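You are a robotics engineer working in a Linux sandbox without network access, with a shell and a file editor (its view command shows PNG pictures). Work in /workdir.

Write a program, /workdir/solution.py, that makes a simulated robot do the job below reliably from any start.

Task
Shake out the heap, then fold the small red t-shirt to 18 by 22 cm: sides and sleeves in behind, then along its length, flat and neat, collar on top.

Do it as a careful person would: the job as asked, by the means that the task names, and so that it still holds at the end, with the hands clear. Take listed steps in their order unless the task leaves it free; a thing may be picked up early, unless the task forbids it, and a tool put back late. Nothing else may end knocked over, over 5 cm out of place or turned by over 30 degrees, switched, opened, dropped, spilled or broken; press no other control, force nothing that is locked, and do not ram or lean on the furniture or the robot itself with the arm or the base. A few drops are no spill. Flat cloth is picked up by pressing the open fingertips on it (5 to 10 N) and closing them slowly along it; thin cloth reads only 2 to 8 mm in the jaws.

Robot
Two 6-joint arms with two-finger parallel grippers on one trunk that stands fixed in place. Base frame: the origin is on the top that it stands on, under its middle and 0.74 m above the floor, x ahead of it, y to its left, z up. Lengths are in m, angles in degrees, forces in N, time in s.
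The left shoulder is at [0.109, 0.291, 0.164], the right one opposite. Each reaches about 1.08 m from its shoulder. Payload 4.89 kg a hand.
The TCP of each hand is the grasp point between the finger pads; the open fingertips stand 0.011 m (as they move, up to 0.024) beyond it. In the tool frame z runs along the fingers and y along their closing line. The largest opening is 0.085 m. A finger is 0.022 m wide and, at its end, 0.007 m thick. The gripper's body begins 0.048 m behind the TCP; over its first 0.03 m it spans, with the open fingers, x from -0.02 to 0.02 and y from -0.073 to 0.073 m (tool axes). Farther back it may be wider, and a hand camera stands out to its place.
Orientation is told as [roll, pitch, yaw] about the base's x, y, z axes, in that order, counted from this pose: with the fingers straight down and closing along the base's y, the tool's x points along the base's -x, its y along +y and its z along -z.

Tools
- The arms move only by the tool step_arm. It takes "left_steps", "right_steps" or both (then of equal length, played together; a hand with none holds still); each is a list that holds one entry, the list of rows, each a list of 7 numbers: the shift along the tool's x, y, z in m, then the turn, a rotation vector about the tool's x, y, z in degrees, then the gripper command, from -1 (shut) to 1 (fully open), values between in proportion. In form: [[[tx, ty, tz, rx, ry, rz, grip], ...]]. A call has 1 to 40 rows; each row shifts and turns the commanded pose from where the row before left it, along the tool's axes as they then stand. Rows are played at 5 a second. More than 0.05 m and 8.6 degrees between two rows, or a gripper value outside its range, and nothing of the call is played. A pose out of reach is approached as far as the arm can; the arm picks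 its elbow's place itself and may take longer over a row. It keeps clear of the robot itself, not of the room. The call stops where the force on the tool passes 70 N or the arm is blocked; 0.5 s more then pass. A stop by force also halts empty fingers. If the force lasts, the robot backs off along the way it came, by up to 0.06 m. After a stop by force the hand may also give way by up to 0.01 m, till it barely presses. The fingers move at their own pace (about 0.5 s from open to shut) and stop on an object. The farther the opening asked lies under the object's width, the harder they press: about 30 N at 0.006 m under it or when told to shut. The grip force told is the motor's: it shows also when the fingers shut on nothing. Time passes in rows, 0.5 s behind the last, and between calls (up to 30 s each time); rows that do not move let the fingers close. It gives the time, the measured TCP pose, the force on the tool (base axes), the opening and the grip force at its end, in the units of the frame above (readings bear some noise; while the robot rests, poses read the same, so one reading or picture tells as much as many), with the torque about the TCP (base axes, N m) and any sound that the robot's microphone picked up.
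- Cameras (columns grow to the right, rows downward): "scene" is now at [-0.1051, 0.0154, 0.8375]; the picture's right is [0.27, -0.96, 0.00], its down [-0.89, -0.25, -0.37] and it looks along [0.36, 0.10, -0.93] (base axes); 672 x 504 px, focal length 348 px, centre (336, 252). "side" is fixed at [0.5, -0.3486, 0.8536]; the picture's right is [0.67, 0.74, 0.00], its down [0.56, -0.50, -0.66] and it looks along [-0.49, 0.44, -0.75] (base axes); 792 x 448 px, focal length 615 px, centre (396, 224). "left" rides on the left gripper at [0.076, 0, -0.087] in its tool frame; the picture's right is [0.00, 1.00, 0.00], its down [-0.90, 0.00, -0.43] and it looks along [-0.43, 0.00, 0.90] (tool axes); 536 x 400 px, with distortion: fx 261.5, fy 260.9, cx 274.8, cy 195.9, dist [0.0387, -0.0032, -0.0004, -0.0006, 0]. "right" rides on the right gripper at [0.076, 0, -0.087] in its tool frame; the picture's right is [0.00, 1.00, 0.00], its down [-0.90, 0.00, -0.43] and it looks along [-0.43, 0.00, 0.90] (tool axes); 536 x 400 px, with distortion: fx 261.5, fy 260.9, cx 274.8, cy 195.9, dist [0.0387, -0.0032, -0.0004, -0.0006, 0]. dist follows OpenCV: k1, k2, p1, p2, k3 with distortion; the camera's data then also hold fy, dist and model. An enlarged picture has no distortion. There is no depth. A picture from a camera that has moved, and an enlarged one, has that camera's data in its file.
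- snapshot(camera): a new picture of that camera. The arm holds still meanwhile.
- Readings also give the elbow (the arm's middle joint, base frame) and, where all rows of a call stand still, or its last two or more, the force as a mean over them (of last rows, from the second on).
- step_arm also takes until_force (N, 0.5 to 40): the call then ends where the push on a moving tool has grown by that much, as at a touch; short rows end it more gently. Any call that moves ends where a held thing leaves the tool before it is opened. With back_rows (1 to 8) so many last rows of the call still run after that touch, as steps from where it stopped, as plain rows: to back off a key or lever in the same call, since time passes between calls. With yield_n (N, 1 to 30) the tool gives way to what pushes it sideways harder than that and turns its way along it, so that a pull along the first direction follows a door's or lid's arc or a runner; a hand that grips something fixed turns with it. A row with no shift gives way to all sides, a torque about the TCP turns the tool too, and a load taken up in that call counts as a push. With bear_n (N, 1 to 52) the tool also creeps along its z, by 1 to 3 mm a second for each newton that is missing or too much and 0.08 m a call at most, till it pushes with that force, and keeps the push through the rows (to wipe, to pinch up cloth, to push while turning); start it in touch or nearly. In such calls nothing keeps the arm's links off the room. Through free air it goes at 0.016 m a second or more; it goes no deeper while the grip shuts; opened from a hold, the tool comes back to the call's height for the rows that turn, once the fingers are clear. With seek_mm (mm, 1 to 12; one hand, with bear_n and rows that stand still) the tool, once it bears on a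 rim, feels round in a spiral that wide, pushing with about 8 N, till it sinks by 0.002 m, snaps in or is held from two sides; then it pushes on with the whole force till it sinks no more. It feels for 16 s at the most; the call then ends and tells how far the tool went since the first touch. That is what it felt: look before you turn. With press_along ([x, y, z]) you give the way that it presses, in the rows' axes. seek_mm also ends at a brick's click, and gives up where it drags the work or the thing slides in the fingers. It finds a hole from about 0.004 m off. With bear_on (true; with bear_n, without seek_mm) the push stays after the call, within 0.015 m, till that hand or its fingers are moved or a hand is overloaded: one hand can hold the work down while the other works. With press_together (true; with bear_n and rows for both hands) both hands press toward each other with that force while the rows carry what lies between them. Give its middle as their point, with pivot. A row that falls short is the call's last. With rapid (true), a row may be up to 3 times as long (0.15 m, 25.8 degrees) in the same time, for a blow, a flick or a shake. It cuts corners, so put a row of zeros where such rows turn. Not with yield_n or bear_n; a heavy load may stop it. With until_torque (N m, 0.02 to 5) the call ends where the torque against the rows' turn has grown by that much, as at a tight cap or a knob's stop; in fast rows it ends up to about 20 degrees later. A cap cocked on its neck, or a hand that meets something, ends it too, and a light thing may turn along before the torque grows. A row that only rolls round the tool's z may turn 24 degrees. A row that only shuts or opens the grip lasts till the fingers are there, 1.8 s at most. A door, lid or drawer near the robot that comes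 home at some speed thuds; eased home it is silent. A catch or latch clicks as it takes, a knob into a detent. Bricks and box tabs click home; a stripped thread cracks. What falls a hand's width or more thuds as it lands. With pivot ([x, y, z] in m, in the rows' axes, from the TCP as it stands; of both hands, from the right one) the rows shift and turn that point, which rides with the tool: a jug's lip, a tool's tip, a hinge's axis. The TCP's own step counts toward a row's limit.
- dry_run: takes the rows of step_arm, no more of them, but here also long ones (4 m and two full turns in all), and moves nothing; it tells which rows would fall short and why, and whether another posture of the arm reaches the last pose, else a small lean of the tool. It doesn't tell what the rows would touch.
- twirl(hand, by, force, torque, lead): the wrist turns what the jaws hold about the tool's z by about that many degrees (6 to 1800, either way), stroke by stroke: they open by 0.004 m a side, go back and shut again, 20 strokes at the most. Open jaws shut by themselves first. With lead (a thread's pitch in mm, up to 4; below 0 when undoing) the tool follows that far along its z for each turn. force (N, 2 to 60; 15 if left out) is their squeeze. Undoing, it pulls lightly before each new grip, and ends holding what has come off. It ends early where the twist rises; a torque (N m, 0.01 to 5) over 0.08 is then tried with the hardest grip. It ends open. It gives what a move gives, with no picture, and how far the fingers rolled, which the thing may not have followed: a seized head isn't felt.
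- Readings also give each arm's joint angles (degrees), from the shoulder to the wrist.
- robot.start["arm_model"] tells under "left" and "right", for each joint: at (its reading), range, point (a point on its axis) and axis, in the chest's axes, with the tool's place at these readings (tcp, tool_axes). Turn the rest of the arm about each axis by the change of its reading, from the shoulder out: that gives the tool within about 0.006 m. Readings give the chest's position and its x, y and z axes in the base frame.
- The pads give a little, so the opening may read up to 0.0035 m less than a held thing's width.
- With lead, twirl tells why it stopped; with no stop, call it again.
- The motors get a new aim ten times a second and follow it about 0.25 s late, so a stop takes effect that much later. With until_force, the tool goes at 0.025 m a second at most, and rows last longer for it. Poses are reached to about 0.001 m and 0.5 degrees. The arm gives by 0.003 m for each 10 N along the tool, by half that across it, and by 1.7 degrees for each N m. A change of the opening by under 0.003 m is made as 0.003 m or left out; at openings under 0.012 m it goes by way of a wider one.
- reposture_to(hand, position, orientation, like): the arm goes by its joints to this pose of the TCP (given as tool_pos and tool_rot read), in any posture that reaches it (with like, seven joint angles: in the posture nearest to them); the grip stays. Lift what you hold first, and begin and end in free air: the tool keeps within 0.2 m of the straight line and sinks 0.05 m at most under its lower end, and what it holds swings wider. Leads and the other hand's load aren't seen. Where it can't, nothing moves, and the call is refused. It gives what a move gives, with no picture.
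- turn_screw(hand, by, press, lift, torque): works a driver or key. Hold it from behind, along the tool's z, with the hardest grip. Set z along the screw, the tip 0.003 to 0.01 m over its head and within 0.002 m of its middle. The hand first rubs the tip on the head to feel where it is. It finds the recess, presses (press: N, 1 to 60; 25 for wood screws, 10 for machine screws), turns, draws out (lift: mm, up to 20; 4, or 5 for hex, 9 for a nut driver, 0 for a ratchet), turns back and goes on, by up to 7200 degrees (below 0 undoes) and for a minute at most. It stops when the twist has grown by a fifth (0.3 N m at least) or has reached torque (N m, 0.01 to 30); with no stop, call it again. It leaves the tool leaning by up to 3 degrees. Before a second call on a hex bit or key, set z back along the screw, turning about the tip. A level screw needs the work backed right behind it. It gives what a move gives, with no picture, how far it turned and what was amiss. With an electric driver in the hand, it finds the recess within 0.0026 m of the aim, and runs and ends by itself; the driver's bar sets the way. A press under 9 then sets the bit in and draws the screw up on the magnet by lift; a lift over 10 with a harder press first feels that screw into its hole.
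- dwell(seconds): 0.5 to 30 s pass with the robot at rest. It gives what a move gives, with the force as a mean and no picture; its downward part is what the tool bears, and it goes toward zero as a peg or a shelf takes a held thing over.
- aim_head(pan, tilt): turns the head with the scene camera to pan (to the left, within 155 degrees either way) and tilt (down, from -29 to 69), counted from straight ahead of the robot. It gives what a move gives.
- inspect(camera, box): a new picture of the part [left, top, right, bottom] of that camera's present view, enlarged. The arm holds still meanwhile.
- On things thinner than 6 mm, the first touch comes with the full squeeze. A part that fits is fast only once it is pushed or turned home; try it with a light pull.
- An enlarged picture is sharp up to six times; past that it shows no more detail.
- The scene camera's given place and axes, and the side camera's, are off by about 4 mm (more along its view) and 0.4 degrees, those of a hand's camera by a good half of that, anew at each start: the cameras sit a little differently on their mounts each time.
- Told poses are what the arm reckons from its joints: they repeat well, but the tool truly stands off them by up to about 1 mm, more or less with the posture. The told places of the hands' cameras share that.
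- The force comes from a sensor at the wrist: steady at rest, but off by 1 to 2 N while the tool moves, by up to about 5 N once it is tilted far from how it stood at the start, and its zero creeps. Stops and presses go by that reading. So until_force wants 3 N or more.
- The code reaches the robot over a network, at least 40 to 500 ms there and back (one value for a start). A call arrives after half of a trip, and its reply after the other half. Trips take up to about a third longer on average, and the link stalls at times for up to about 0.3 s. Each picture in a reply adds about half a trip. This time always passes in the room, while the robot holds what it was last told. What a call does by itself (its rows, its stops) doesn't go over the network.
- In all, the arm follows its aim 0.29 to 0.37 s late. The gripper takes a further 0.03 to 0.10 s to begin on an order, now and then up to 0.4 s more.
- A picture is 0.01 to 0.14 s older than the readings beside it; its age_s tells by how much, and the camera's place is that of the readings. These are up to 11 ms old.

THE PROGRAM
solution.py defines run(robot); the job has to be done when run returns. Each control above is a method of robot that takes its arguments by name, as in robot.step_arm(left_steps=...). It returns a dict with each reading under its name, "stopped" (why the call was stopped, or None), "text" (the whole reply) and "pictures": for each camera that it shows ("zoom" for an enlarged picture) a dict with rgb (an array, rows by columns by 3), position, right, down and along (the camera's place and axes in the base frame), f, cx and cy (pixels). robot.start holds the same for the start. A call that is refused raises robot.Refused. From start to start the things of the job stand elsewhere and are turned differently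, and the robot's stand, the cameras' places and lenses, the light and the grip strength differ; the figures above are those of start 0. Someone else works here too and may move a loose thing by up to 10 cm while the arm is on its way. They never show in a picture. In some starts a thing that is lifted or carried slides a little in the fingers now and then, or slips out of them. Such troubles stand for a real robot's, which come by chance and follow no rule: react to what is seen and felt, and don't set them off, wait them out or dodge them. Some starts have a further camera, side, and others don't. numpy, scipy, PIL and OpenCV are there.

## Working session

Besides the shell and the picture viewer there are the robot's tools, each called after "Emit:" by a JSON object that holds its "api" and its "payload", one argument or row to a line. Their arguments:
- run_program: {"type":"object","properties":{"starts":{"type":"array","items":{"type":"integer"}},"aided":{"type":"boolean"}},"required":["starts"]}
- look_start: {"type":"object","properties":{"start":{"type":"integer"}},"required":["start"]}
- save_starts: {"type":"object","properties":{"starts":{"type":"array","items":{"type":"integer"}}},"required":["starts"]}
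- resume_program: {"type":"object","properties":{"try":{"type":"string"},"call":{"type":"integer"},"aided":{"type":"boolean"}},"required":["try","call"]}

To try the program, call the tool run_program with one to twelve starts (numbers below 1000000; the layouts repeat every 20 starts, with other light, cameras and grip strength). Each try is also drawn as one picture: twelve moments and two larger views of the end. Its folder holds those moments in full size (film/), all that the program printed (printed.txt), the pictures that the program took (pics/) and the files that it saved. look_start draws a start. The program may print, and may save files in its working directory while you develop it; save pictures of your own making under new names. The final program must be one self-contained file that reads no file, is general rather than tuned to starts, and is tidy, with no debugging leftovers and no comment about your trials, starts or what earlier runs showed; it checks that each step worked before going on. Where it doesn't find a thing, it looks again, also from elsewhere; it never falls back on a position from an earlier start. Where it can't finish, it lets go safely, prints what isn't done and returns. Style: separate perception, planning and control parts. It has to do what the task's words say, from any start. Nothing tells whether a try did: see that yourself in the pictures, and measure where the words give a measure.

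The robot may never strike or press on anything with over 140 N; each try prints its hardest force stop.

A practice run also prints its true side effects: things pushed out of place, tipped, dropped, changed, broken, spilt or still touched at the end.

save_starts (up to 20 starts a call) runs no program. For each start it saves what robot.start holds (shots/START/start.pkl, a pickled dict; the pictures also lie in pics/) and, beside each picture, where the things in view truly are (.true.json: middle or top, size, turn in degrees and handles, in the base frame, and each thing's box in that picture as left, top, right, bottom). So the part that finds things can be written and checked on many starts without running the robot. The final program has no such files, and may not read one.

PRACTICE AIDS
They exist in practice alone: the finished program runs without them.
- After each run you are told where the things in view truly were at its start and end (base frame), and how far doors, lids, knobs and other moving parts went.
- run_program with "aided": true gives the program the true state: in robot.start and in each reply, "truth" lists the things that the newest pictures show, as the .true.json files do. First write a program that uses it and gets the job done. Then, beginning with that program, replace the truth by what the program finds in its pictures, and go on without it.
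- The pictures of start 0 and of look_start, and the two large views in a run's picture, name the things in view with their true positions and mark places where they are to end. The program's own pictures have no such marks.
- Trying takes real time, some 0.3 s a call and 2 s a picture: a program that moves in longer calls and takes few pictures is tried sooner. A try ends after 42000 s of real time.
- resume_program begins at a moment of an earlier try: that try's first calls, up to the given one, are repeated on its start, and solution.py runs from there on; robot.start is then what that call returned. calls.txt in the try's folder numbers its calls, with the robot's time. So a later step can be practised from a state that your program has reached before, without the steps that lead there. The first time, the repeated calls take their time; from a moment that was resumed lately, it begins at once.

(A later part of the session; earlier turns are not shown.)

View /workdir/dev/starts0.jpg

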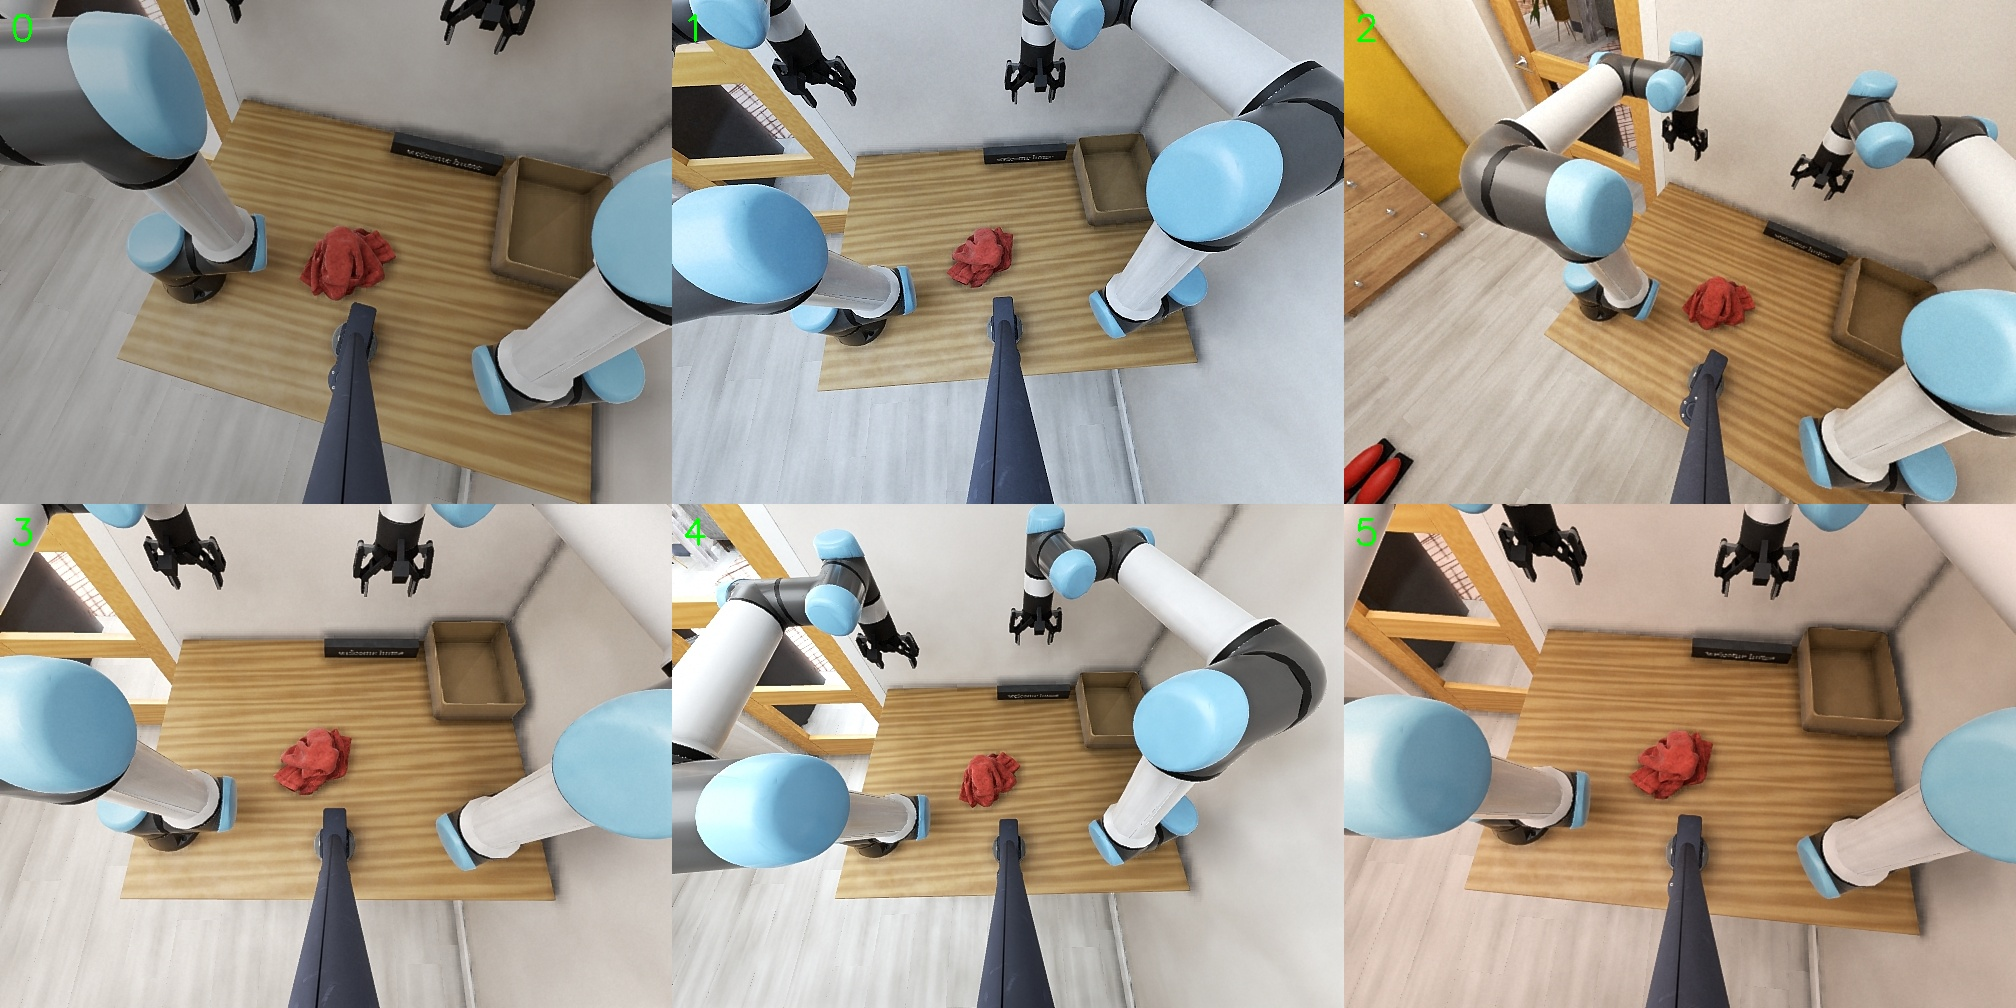

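View /workdir/dev/starts1.jpg

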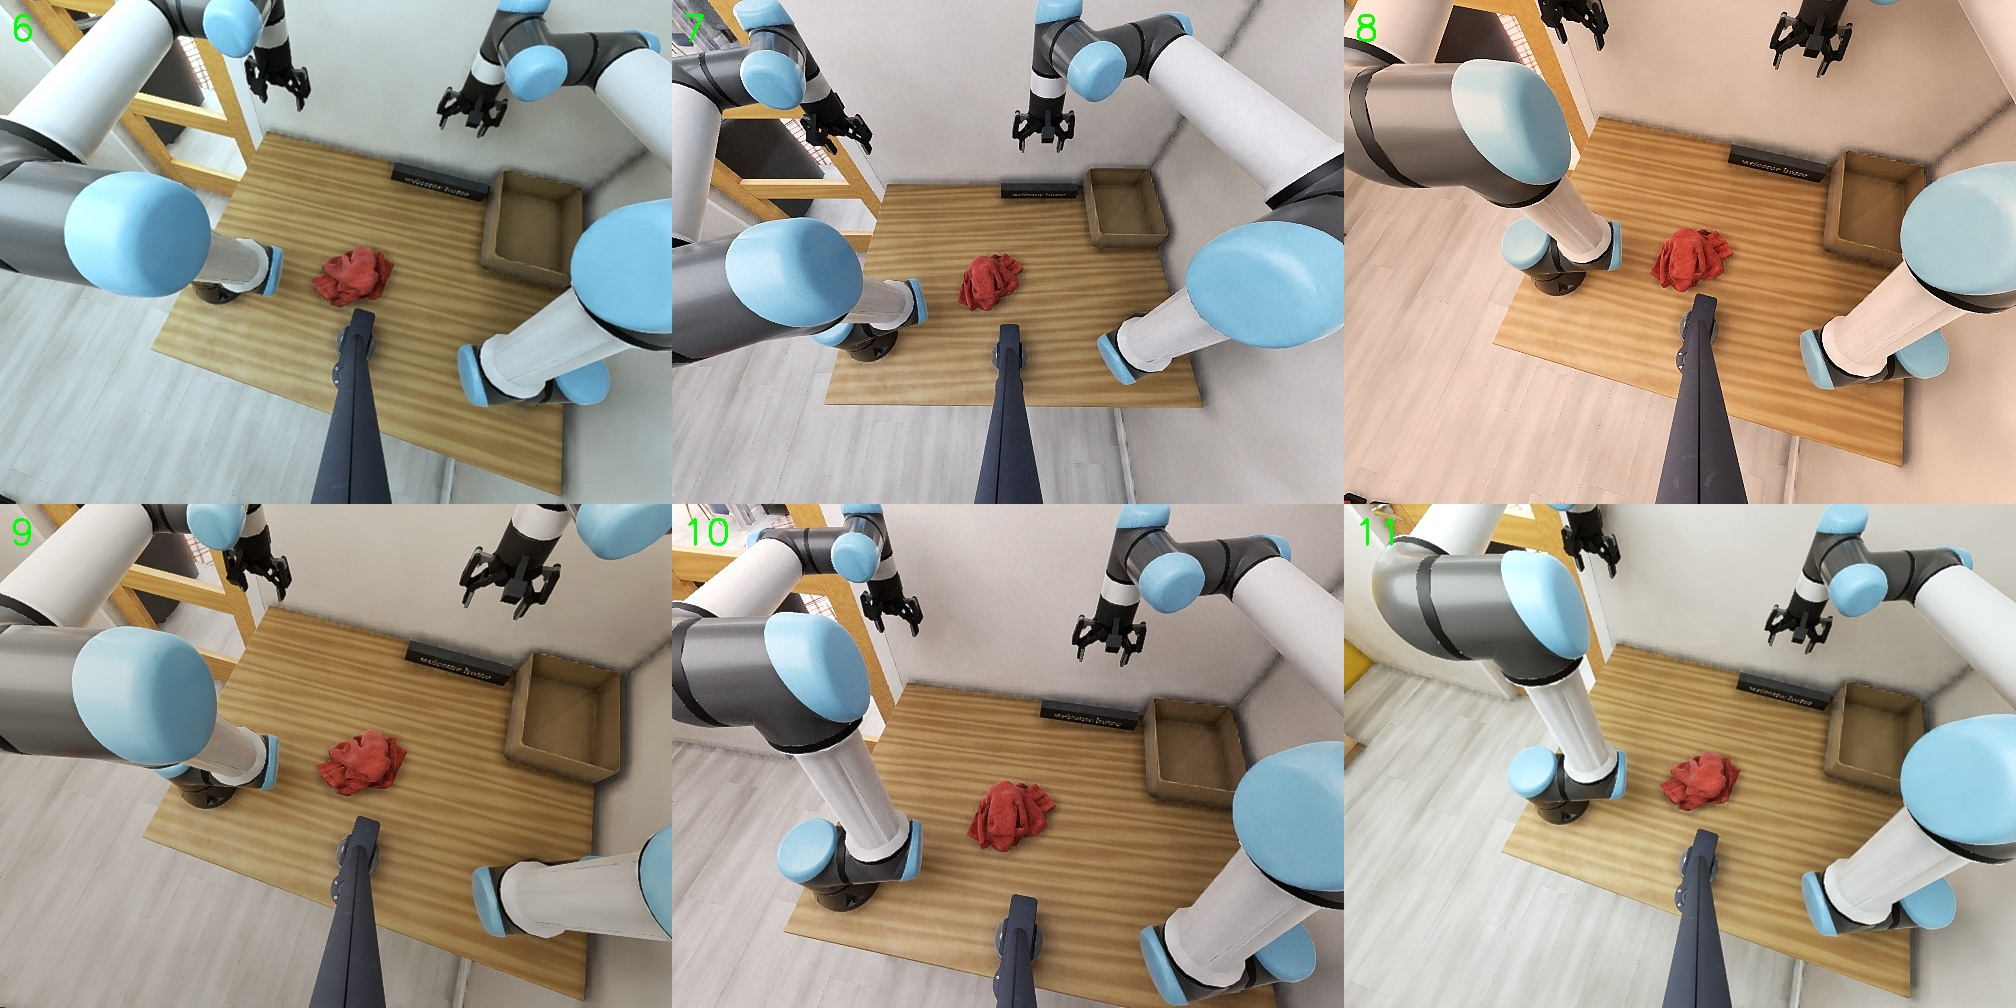

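View /workdir/dev/starts2.jpg

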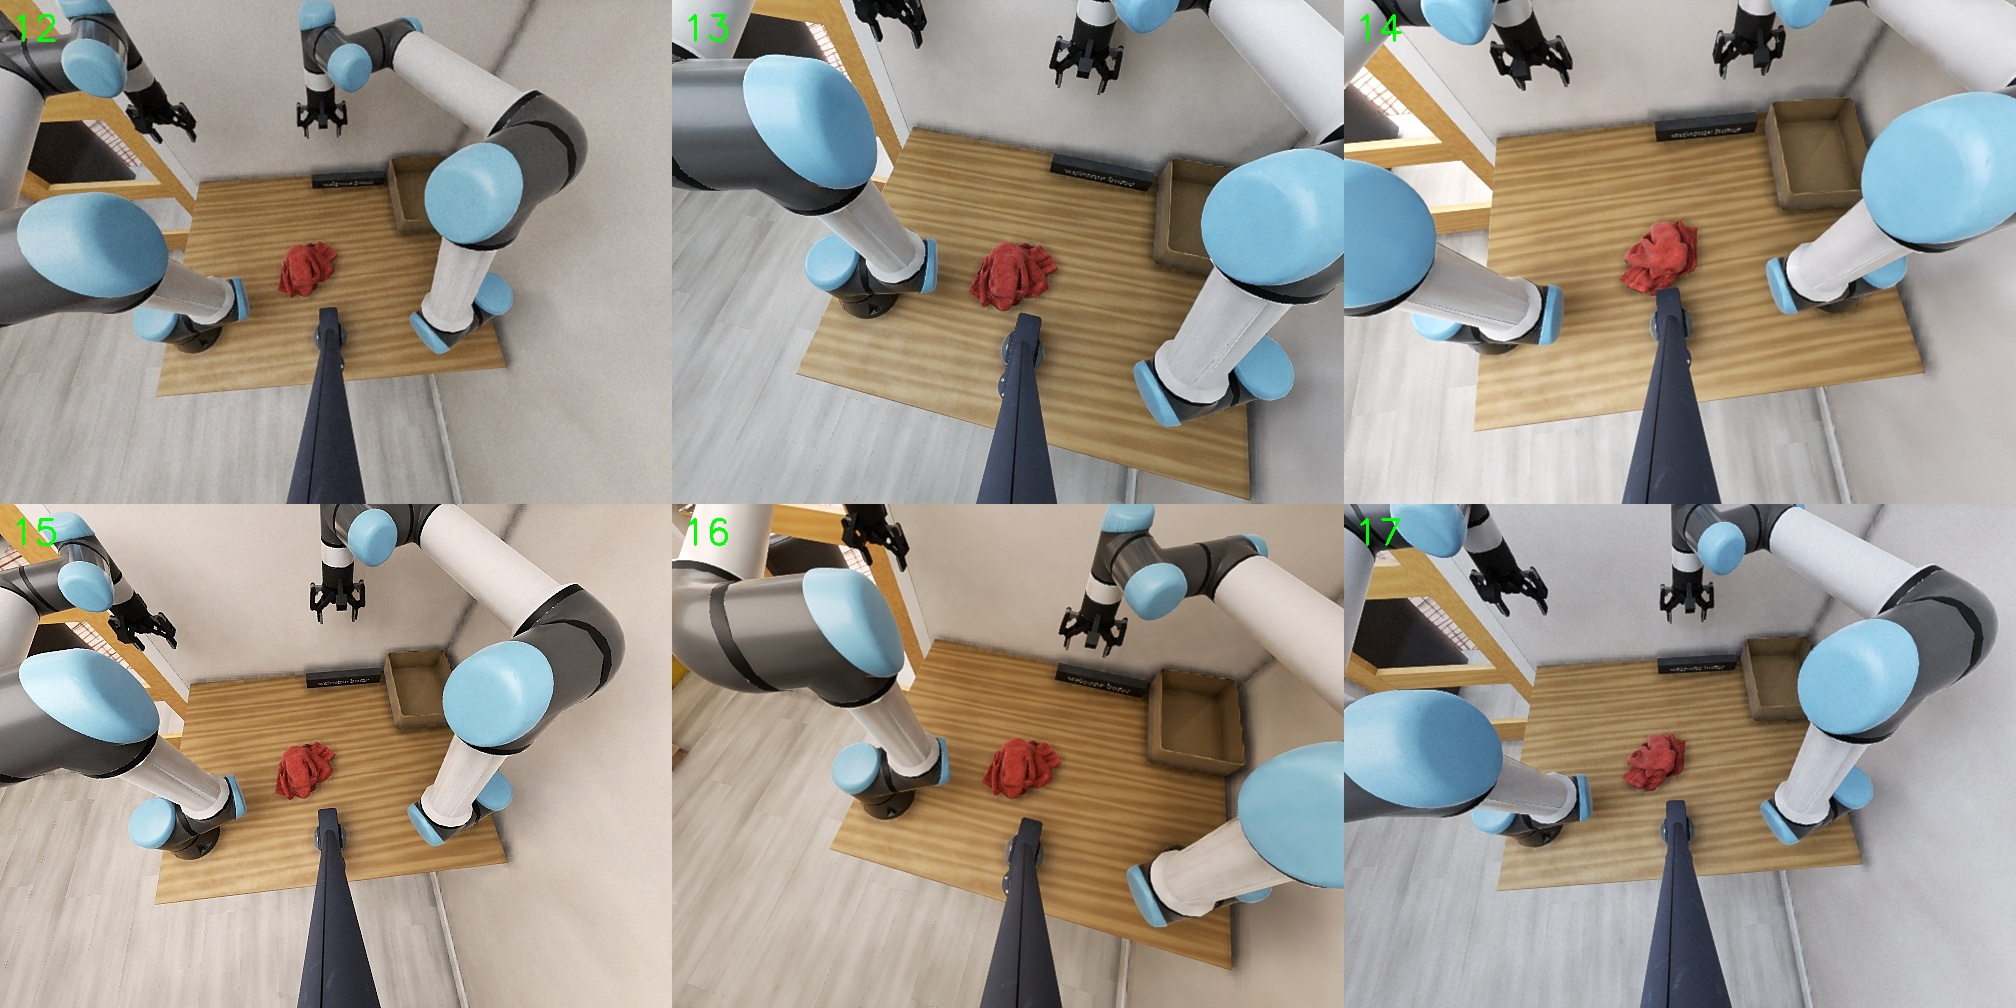

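```bash
cd /workdir; which gcc cc g++ clang tcc rustc go; python3 -c "import numba" ; python3 -c "import torch"; python3 -c "import matplotlib"; python3 -c "import skimage"; python3 -c "import sklearn"; ls $(python3 -c "import site;print(site.getsitepackages()[0])"); lscpu | head -20
cat > dev/base.py <<'EOF'
import math, time, pickle
import numpy as np
import cv2
from scipy.spatial.transform import Rotation as Rot

R_DOWN = np.diag([-1.0, 1.0, -1.0])
HANDS = ("left", "right")


def rot(roll=0.0, pitch=0.0, yaw=0.0):
    return Rot.from_euler("xyz", [roll, pitch, yaw], degrees=True).as_matrix() @ R_DOWN


class Arms:
    def __init__(self, robot):
        self.robot = robot
        self.last = robot.start
        self.grip = {h: (1.0 if robot.start[h + "_grip_width"] > 0.04 else -1.0) for h in HANDS}

    def pos(self, h):
        return np.array(self.last[h + "_tool_pos"], float)

    def rot(self, h):
        return rot(*self.last[h + "_tool_rot"])

    def force(self, h):
        return np.array(self.last[h + "_contact_force"], float)

    def width(self, h):
        return self.last[h + "_grip_width"]

    def rows(self, h, poses):
        p, R = self.pos(h), self.rot(h)
        out = []
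        for q, S, g in poses:
            out.append([*map(float, R.T @ (q - p)), *map(float, Rot.from_matrix(R.T @ S).as_rotvec(degrees=True)), float(g)])
            p, R = q, S
        return out

    def play(self, paths, **kw):
        n = len(next(iter(paths.values())))
        for i in range(0, n, 40):
            args = {h + "_steps": [self.rows(h, P[i:i + 40])] for h, P in paths.items()}
            t = time.time()
            self.last = self.robot.step_arm(**args, **kw)
            for h, P in paths.items():
                self.grip[h] = P[i:i + 40][-1][2]
            print("step", min(n - i, 40), "rows", kw, "real %.1f" % (time.time() - t), "clock", self.last["clock"], "stopped", self.last["stopped"], list(self.last.get("pictures", {})))
            for h in paths:
                print("   ", h, self.last[h + "_tool_pos"], self.last[h + "_tool_rot"], "F", self.last[h + "_contact_force"], "w", self.last[h + "_grip_width"], self.last[h + "_grip_force"], self.last[h + "_joint angles"])
            if self.last["stopped"]:
                print(self.last["text"])
                break
        return self.last

    def path(self, goals, step=0.045, turn=8.0):
        """goals: {hand: [(pos, R, grip), ...]} with lists of equal length."""
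        cur = {h: (self.pos(h), self.rot(h), self.grip[h]) for h in goals}
        out = {h: [] for h in goals}
        for k in range(len(next(iter(goals.values())))):
            tgt, n = {}, 1
            for h in goals:
                p, R, g = goals[h][k]
                p = cur[h][0] if p is None else np.array(p, float)
                R = cur[h][1] if R is None else R
                g = cur[h][2] if g is None else g
                rv = Rot.from_matrix(cur[h][1].T @ R).as_rotvec()
                tgt[h] = (p, R, g, rv)
                n = max(n, math.ceil(np.linalg.norm(p - cur[h][0]) / step), math.ceil(np.degrees(np.linalg.norm(rv)) / turn))
            for h in goals:
                p, R, g, rv = tgt[h]
                for i in range(1, n + 1):
                    out[h].append((cur[h][0] + (p - cur[h][0]) * i / n, cur[h][1] @ Rot.from_rotvec(rv * i / n).as_matrix(), g))
                cur[h] = (p, R, g)
        return out

    def move(self, step=0.045, turn=8.0, opts=None, **goals):
        return self.play(self.path(goals, step, turn), **(opts or {}))

    def close(self, hands, n=6, to=-1.0, **kw):
        return self.play({h: [(self.pos(h), self.rot(h), self.grip[h] + (to - self.grip[h]) * (i + 1) / n) for i in range(n)] for h in hands}, **kw)


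def project(cam, P):
    d = np.asarray(P, float) - cam["position"]
    z = d @ cam["along"]
    return np.stack([cam["cx"] + cam["f"] * (d @ cam["right"]) / z, cam["cy"] + cam["f"] * (d @ cam["down"]) / z], -1)


def zoom_on(robot, cam, name, pts):
    uv = project(cam, pts)
    H, W = cam["rgb"].shape[:2]
    box = [int(max(0, uv[:, 0].min())), int(max(0, uv[:, 1].min())), int(min(W, uv[:, 0].max())), int(min(H, uv[:, 1].max()))]
    t = time.time()
    r = robot.inspect(camera=name, box=box)
    z = r["pictures"]["zoom"]
    print("inspect", name, box, z["rgb"].shape, z["f"], z["cx"], z["cy"], "real %.1f" % (time.time() - t), r.get("truth", "")) 
    return z
EOF
cat > dev/e1.py <<'EOF'

def run(robot):
    A = Arms(robot)
    t = time.time()
    r = robot.aim_head(pan=0, tilt=62)
    print("aim", time.time() - t, r["text"], list(r["pictures"]))
    cam = r["pictures"]["scene"] if "scene" in r["pictures"] else robot.snapshot(camera="scene")["pictures"]["scene"]
    c = np.array([0.238, 0.07, 0.03])
    zoom_on(robot, cam, "scene", [c + [.15, .17, 0], c - [.15, .17, 0]])
    A.move(right=[([c[0], c[1], 0.25], rot(), 1)])
    robot.snapshot(camera="right")
    robot.snapshot(camera="scene")
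    A.move(right=[([c[0], c[1], 0.04], rot(), 1)], opts=dict(until_force=6))
    A.close(["right"])
    print(A.last["text"])
    A.move(right=[([0.33, 0.05, 0.6], rot(), -1)])
    print(A.last["text"])
    for c in ("scene", "side", "right"):
        t = time.time()
        r = robot.snapshot(camera=c)
        print(c, time.time() - t, r.get("truth"))
    A.move(left=[([0.33, 0.45, 0.3], rot(roll=-70, yaw=0), 1)])
    r = robot.snapshot(camera="left")
    r = robot.snapshot(camera="scene")
    print(r.get("truth"))
EOF
cat dev/base.py dev/e1.py > solution.py
```

```text
OpenGL
PIL
__pycache__
absl
absl_py-2.2.2.dist-info
etils
etils-1.12.0.dist-info
fsspec
fsspec-2024.12.0.dist-info
glfw
glfw-2.10.0.dist-info
importlib_resources
importlib_resources-6.4.4.dist-info
mujoco
mujoco-3.10.0.dist-info
mujoco.libs
numpy
numpy-2.3.5.dist-info
numpy.libs
pillow-12.3.0.dist-info
pillow.libs
pyopengl-3.1.10.dist-info
scipy
scipy-1.16.1.dist-info
scipy.libs
typing_extensions-4.15.0.dist-info
typing_extensions.py
zipp
zipp-3.21.0.dist-info
which: no gcc in (/usr/local/sbin:/usr/local/bin:/usr/sbin:/usr/bin:/sbin:/bin)
which: no cc in (/usr/local/sbin:/usr/local/bin:/usr/sbin:/usr/bin:/sbin:/bin)
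which: no g++ in (/usr/local/sbin:/usr/local/bin:/usr/sbin:/usr/bin:/sbin:/bin)
which: no clang in (/usr/local/sbin:/usr/local/bin:/usr/sbin:/usr/bin:/sbin:/bin)
which: no tcc in (/usr/local/sbin:/usr/local/bin:/usr/sbin:/usr/bin:/sbin:/bin)
which: no rustc in (/usr/local/sbin:/usr/local/bin:/usr/sbin:/usr/bin:/sbin:/bin)
which: no go in (/usr/local/sbin:/usr/local/bin:/usr/sbin:/usr/bin:/sbin:/bin)
Traceback (most recent call last):
  File "<string>", line 1, in <module>
    import numba
ModuleNotFoundError: No module named 'numba'
Traceback (most recent call last):
  File "<string>", line 1, in <module>
    import torch
ModuleNotFoundError: No module named 'torch'
Traceback (most recent call last):
  File "<string>", line 1, in <module>
    import matplotlib
ModuleNotFoundError: No module named 'matplotlib'
Traceback (most recent call last):
  File "<string>", line 1, in <module>
    import skimage
ModuleNotFoundError: No module named 'skimage'
Traceback (most recent call last):
  File "<string>", line 1, in <module>
    import sklearn
ModuleNotFoundError: No module named 'sklearn'
bash: lscpu: command not found
```

Emit:
{"api": "run_program", "payload": {
  "starts": [2],
  "aided": true
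}}

```text
start 2: the program ran to its end; ended at 24 s after 15 calls; force stops 0; side effects: wj tee is still touched; picture: runs/003_start2/film.png
truly, at the start (base frame, m): small red t-shirt middle [0.238, 0.07, 0.032], its own corners (two of the hem, then the upper outer ends) [[0.159, 0.066, 0.001], [0.231, 0.075, 0.001], [0.287, -0.028, 0.001], [0.183, 0.147, 0.001]], the middle of its top edge [0.322, 0.048, 0.005], 20% lying open; welcome sign middle [0.617, -0.114, 0.025], turned -90.0 degrees
truly, at the end (base frame, m): small red t-shirt middle [0.325, 0.047, 0.554], its own corners (two of the hem, then the upper outer ends) [[0.252, 0.02, 0.495], [0.32, 0.048, 0.552], [0.372, -0.017, 0.512], [0.282, 0.068, 0.396]], the middle of its top edge [0.42, 0.04, 0.527], 13% lying open
2, -0.2] F [-0.4, 0.5, -0.1] w 0.014 38.9 [45.9, 21.3, 0.0, 22.8, 43.8, 90.0, 46.2]
clock: 20.8
left_tool_pos: [0.5184, 0.3592, 0.3178]
left_tool_rot: [0.0, 0.0, -0.1]
left_contact_force: [0.2, -0.1, 0.0]
left_moment: [0.0, 0.03, 0.0]
left_grip_width: 0.0852
left_grip_force: 0.0
left_joint angles: [-9.2, -6.6, 0.0, 100.4, 93.9, 90.0, -9.3]
left_elbow: [0.0129, 0.4048, 0.586]
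right_tool_pos: [0.3296, 0.0513, 0.5989]
right_tool_rot: [-0.2, 0.2, -0.2]
right_contact_force: [-0.4, 0.5, -0.1]
right_moment: [-0.04, -0.06, -0.03]
right_grip_width: 0.014
right_grip_force: 38.9
right_joint angles: [45.9, 21.3, 0.0, 22.8, 43.8, 90.0, 46.2]
right_elbow: [0.163, -0.3039, 0.5598]
right joints allow a turn about the tool's z of: [120.0, -220.0]
chest position: [-0.0001, 0.0001, 0.164]
chest axes: [[1.0, 0.0, 0.0], [0.0, 1.0, 0.0], [0.0, 0.0, 1.0]]
head pan, tilt: [0.1, 62.0]
scene 5.049168348312378 [{'name': 'small red t-shirt', 'centre': [0.325, 0.047, 0.554], 'corners': [[0.401, -0.013, 0.527], [0.433, 0.051, 0.528], [0.215, 0.062, 0.463], [0.246, -0.007, 0.521]], 'top_z': 0.633, 'own_corners': [[0.252, 0.021, 0.495], [0.32, 0.048, 0.552], [0.372, -0.018, 0.513], [0.282, 0.069, 0.396]], 'lies_open': 0.13, 'neck': [0.42, 0.04, 0.527]}]
side 6.041329622268677 [{'name': 'small red t-shirt', 'centre': [0.325, 0.047, 0.553], 'corners': [[0.401, -0.012, 0.527], [0.433, 0.052, 0.528], [0.215, 0.064, 0.463], [0.246, -0.007, 0.521]], 'top_z': 0.633, 'own_corners': [[0.252, 0.02, 0.495], [0.32, 0.048, 0.552], [0.372, -0.017, 0.512], [0.281, 0.069, 0.396]], 'lies_open': 0.13, 'neck': [0.42, 0.041, 0.527]}]
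right 6.323552131652832 [{'name': 'small red t-shirt', 'centre': [0.325, 0.047, 0.554], 'corners': [[0.401, -0.012, 0.527], [0.433, 0.052, 0.528], [0.215, 0.062, 0.463], [0.246, -0.007, 0.521]], 'top_z': 0.633, 'own_corners': [[0.252, 0.02, 0.495], [0.32, 0.048, 0.552], [0.372, -0.017, 0.512], [0.282, 0.068, 0.396]], 'lies_open': 0.13, 'neck': [0.42, 0.041, 0.527]}]
step 9 rows {} real 61.5 clock 24.0 stopped None []
    left [0.3307, 0.45, 0.3] [-69.9, -0.3, 0.2] F [1.8, 0.3, -0.4] w 0.0852 0.0 [-64.7, -9.0, 0.0, 115.0, 38.0, 66.1, -81.0]
[{'name': 'small red t-shirt', 'centre': [0.325, 0.047, 0.554], 'corners': [[0.401, -0.012, 0.527], [0.433, 0.051, 0.528], [0.215, 0.063, 0.463], [0.246, -0.007, 0.521]], 'top_z': 0.633, 'own_corners': [[0.252, 0.02, 0.495], [0.32, 0.048, 0.552], [0.372, -0.017, 0.512], [0.282, 0.069, 0.396]], 'lies_open': 0.13, 'neck': [0.42, 0.04, 0.527]}]
```

```bash
cd /workdir; ls -R runs/003_start2; cat runs/003_start2/calls.txt; grep -v "^left_\|^right_\|^chest" runs/003_start2/printed.txt | cut -c1-260
```

```text
runs/003_start2:
calls.txt
film
film.png
pics
printed.txt
solution.py

runs/003_start2/film:
00_0s.png
01_2s.png
02_2s.png
03_5s.png
04_14s.png
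05_14s.png
06_21s.png
07_21s.png
08_21s.png
09_24s.png
10_24s.png
11_24s.png

runs/003_start2/pics:
000_left.json
000_left.png
000_right.json
000_right.png
000_scene.json
000_scene.png
000_side.json
000_side.png
002_scene.json
002_scene.png
003_zoom.json
003_zoom.png
005_right.json
005_right.png
006_scene.json
006_scene.png
012_scene.json
012_scene.png
013_side.json
013_side.png
014_right.json
014_right.png
016_left.json
016_left.png
017_scene.json
017_scene.png
1 1.4 s aim_head
2 1.6 s snapshot
3 1.8 s inspect
4 4.2 s step_arm
5 4.3 s snapshot
6 4.5 s snapshot
7 13.7 s step_arm
8 17.3 s step_arm
9 20.8 s step_arm
10 20.9 s snapshot
11 21.1 s snapshot
12 21.3 s snapshot
13 24.0 s step_arm
14 24.1 s snapshot
15 24.4 s snapshot
aim 2.053910493850708 clock: 1.4
head pan, tilt: [0.1, 62.0] []
inspect scene [270, 239, 368, 323] (504, 672, 3) 1556.8 438.0 78.0 real 1.0 [{'name': 'small red t-shirt', 'centre': [0.238, 0.07, 0.032], 'corners': [[0.286, -0.047, 0.008], [0.336, 0.026, 0.002], [0.167, 0.17, 0.004], [0.137, 0.121, 0.004]], 'top_z': 0.111, 
step 8 rows {} real 3.4 clock 4.2 stopped None []
    right [0.2376, 0.0696, 0.2501] [0.0, -0.3, -0.1] F [0.5, -0.4, 1.1] w 0.0852 0.0 [55.2, 3.1, 0.0, 101.2, 104.5, 90.2, 55.4]
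step 5 rows {'until_force': 6} real 62.1 clock 13.7 stopped None []
    right [0.2373, 0.0708, 0.04] [0.1, 0.5, -0.1] F [0.2, 0.4, 1.1] w 0.0852 0.2 [55.0, 18.5, 0.0, 118.0, 136.3, 89.6, 55.1]
step 6 rows {} real 101.3 clock 17.3 stopped None []
    right [0.2378, 0.0708, 0.0417] [0.2, 0.3, 0.3] F [-0.7, 1.7, 4.4] w 0.0144 40.2 [55.0, 18.3, 0.0, 118.0, 136.4, 89.6, 54.8]
clock: 17.3
right joints allow a turn about the tool's z of: [120.0, -230.0]
head pan, tilt: [0.1, 62.0]
step 13 rows {} real 100.7 clock 20.8 stopped None []
    right [0.3296, 0.0513, 0.5989] [-0.2, 0.2, -0.2] F [-0.4, 0.5, -0.1] w 0.014 38.9 [45.9, 21.3, 0.0, 22.8, 43.8, 90.0, 46.2]
clock: 20.8
right joints allow a turn about the tool's z of: [120.0, -220.0]
head pan, tilt: [0.1, 62.0]
scene 5.049168348312378 [{'name': 'small red t-shirt', 'centre': [0.325, 0.047, 0.554], 'corners': [[0.401, -0.013, 0.527], [0.433, 0.051, 0.528], [0.215, 0.062, 0.463], [0.246, -0.007, 0.521]], 'top_z': 0.633, 'own_corners': [[0.252, 0.021, 0.495], [0.32, 0.0
side 6.041329622268677 [{'name': 'small red t-shirt', 'centre': [0.325, 0.047, 0.553], 'corners': [[0.401, -0.012, 0.527], [0.433, 0.052, 0.528], [0.215, 0.064, 0.463], [0.246, -0.007, 0.521]], 'top_z': 0.633, 'own_corners': [[0.252, 0.02, 0.495], [0.32, 0.048
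right 6.323552131652832 [{'name': 'small red t-shirt', 'centre': [0.325, 0.047, 0.554], 'corners': [[0.401, -0.012, 0.527], [0.433, 0.052, 0.528], [0.215, 0.062, 0.463], [0.246, -0.007, 0.521]], 'top_z': 0.633, 'own_corners': [[0.252, 0.02, 0.495], [0.32, 0.04
step 9 rows {} real 61.5 clock 24.0 stopped None []
    left [0.3307, 0.45, 0.3] [-69.9, -0.3, 0.2] F [1.8, 0.3, -0.4] w 0.0852 0.0 [-64.7, -9.0, 0.0, 115.0, 38.0, 66.1, -81.0]
[{'name': 'small red t-shirt', 'centre': [0.325, 0.047, 0.554], 'corners': [[0.401, -0.012, 0.527], [0.433, 0.051, 0.528], [0.215, 0.063, 0.463], [0.246, -0.007, 0.521]], 'top_z': 0.633, 'own_corners': [[0.252, 0.02, 0.495], [0.32, 0.048, 0.552], [0.372, -0.01
```

View /workdir/runs/003_start2/film.png

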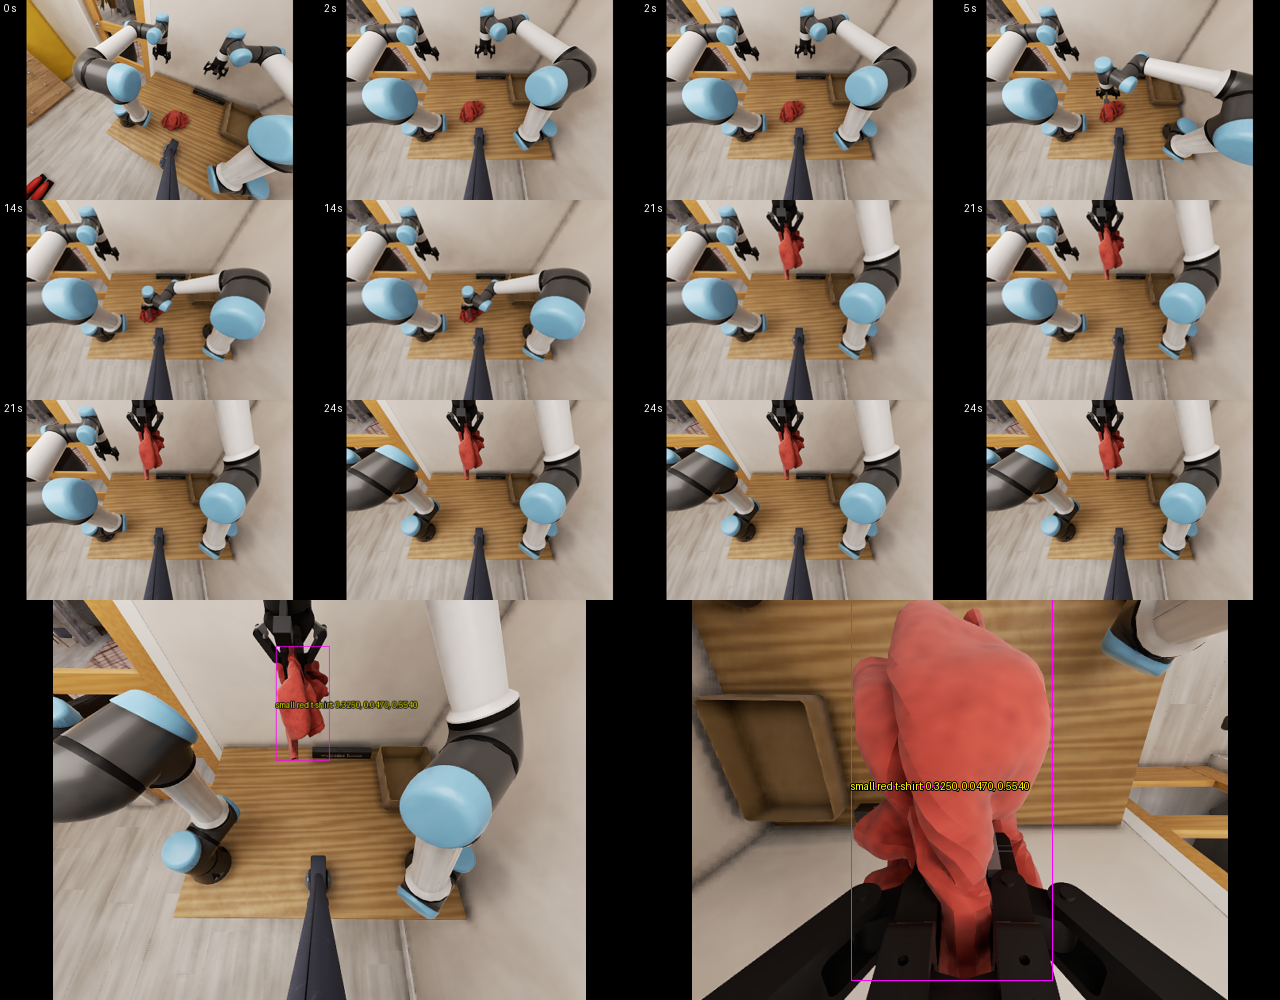

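View /workdir/dev/v.jpg

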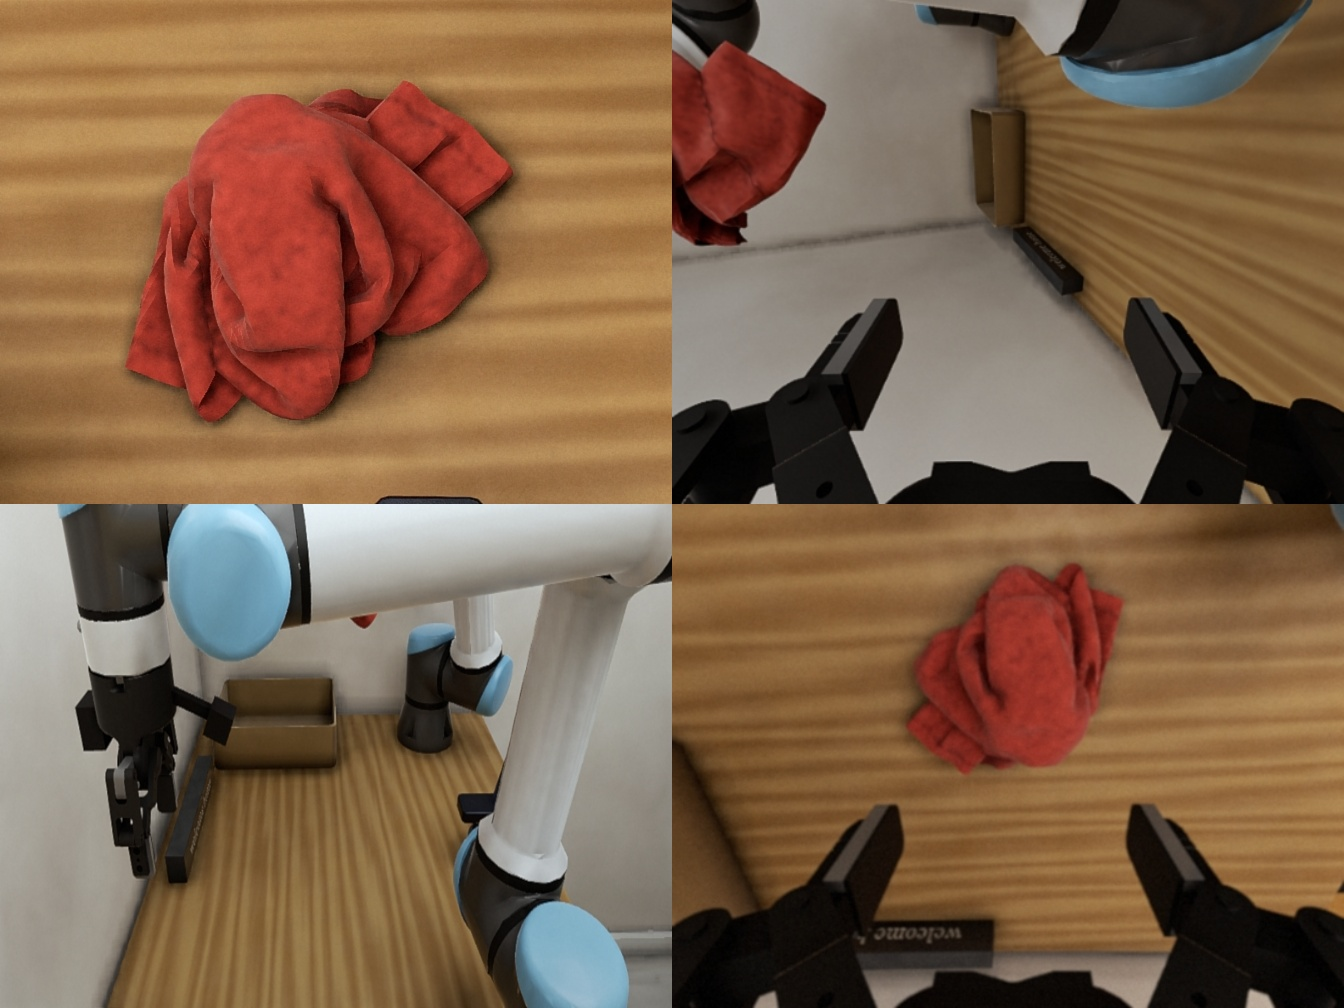

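```bash
cd /workdir; cat runs/003_start2/pics/003_zoom.json; cat > dev/util.py <<'EOF'
import json, cv2, numpy as np
def load(path):
    c=json.load(open(path+'.json'))
    c={k:(np.array(v) if isinstance(v,list) else v) for k,v in c.items()}
    c['rgb']=cv2.imread(path+'.png')[:,:,::-1].copy()
    return c
def project(cam,P):
    d=np.asarray(P,float)-cam['position']; z=d@cam['along']
    x=(d@cam['right'])/z; y=(d@cam['down'])/z
    if 'dist' in cam:
        k1,k2,p1,p2,k3=cam['dist']; r2=x*x+y*y; s=1+k1*r2+k2*r2*r2+k3*r2**3
        x,y=x*s+2*p1*x*y+p2*(r2+2*x*x), y*s+p1*(r2+2*y*y)+2*p2*x*y
    return np.stack([cam['cx']+cam['f']*x,cam['cy']+cam.get('fy',cam['f'])*y],-1)
def top(cam,x0,x1,y0,y1,res=0.001,z=0):
    xs=np.arange(x1,x0,-res); ys=np.arange(y1,y0,-res)
    X,Y=np.meshgrid(xs,ys,indexing='ij')
    uv=project(cam,np.stack([X,Y,np.full_like(X,z)],-1)).astype(np.float32)
    return cv2.remap(cam['rgb'][:,:,::-1].copy(),uv[...,0],uv[...,1],cv2.INTER_LINEAR)
def grid(ims,cols,size=None):
    size=size or (ims[0].shape[1],ims[0].shape[0])
    out=[]
    for i in ims:
        s=min(size[0]/i.shape[1],size[1]/i.shape[0])
        j=cv2.resize(i,None,fx=s,fy=s,interpolation=cv2.INTER_AREA)
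        k=np.zeros((size[1],size[0],3),np.uint8); k[:j.shape[0],:j.shape[1]]=j[:size[1],:size[0]]
        out.append(k)
    while len(out)%cols: out.append(np.zeros_like(out[0]))
    return np.vstack([np.hstack(out[i:i+cols]) for i in range(0,len(out),cols)])
EOF
python3 -c "
import sys; sys.path.insert(0,'dev')
from util import *
import pickle
c=load('runs/003_start2/pics/003_zoom')
im=c['rgb'][:,:,::-1].copy()
for n,p in zip(['h1','h2','s1','s2','neck'],[[0.159, 0.066, 0.001], [0.231, 0.075, 0.001], [0.287, -0.028, 0.001], [0.183, 0.147, 0.001],[0.322, 0.048, 0.005]]):
    u=project(c,p).astype(int); cv2.circle(im,tuple(u),4,(0,255,0),-1); cv2.putText(im,n,tuple(u+5),0,.6,(0,255,0),2)
t=[]
for i in (0,14,10):
    s=pickle.load(open(f'shots/{i}/start.pkl','rb'))
    k=top(s['pictures']['scene'],-0.25,0.75,-0.7,0.7,0.002)
    for x in np.arange(-0.2,0.75,0.1): cv2.line(k,(0,int((0.75-x)/.002)),(700,int((0.75-x)/.002)),(255,255,255) if abs(x)>1e-6 else (0,255,0),1)
    for y in np.arange(-0.6,0.7,0.1): cv2.line(k,(int((0.7-y)/.002),0),(int((0.7-y)/.002),500),(255,255,255) if abs(y)>1e-6 else (0,255,0),1)
    t.append(k)
cv2.imwrite('dev/v.jpg',grid([im]+t,2,(700,504)))
"
```

```text
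{"position": [-0.0951, 0.0002, 0.8442], "right": [0.0023, -1.0, 0.0], "down": [-0.8831, -0.002, -0.4692], "along": [0.4692, 0.0011, -0.8831], "f": 1556.8, "cx": 438.0, "cy": 78.0, "age_s": 0.031}
```

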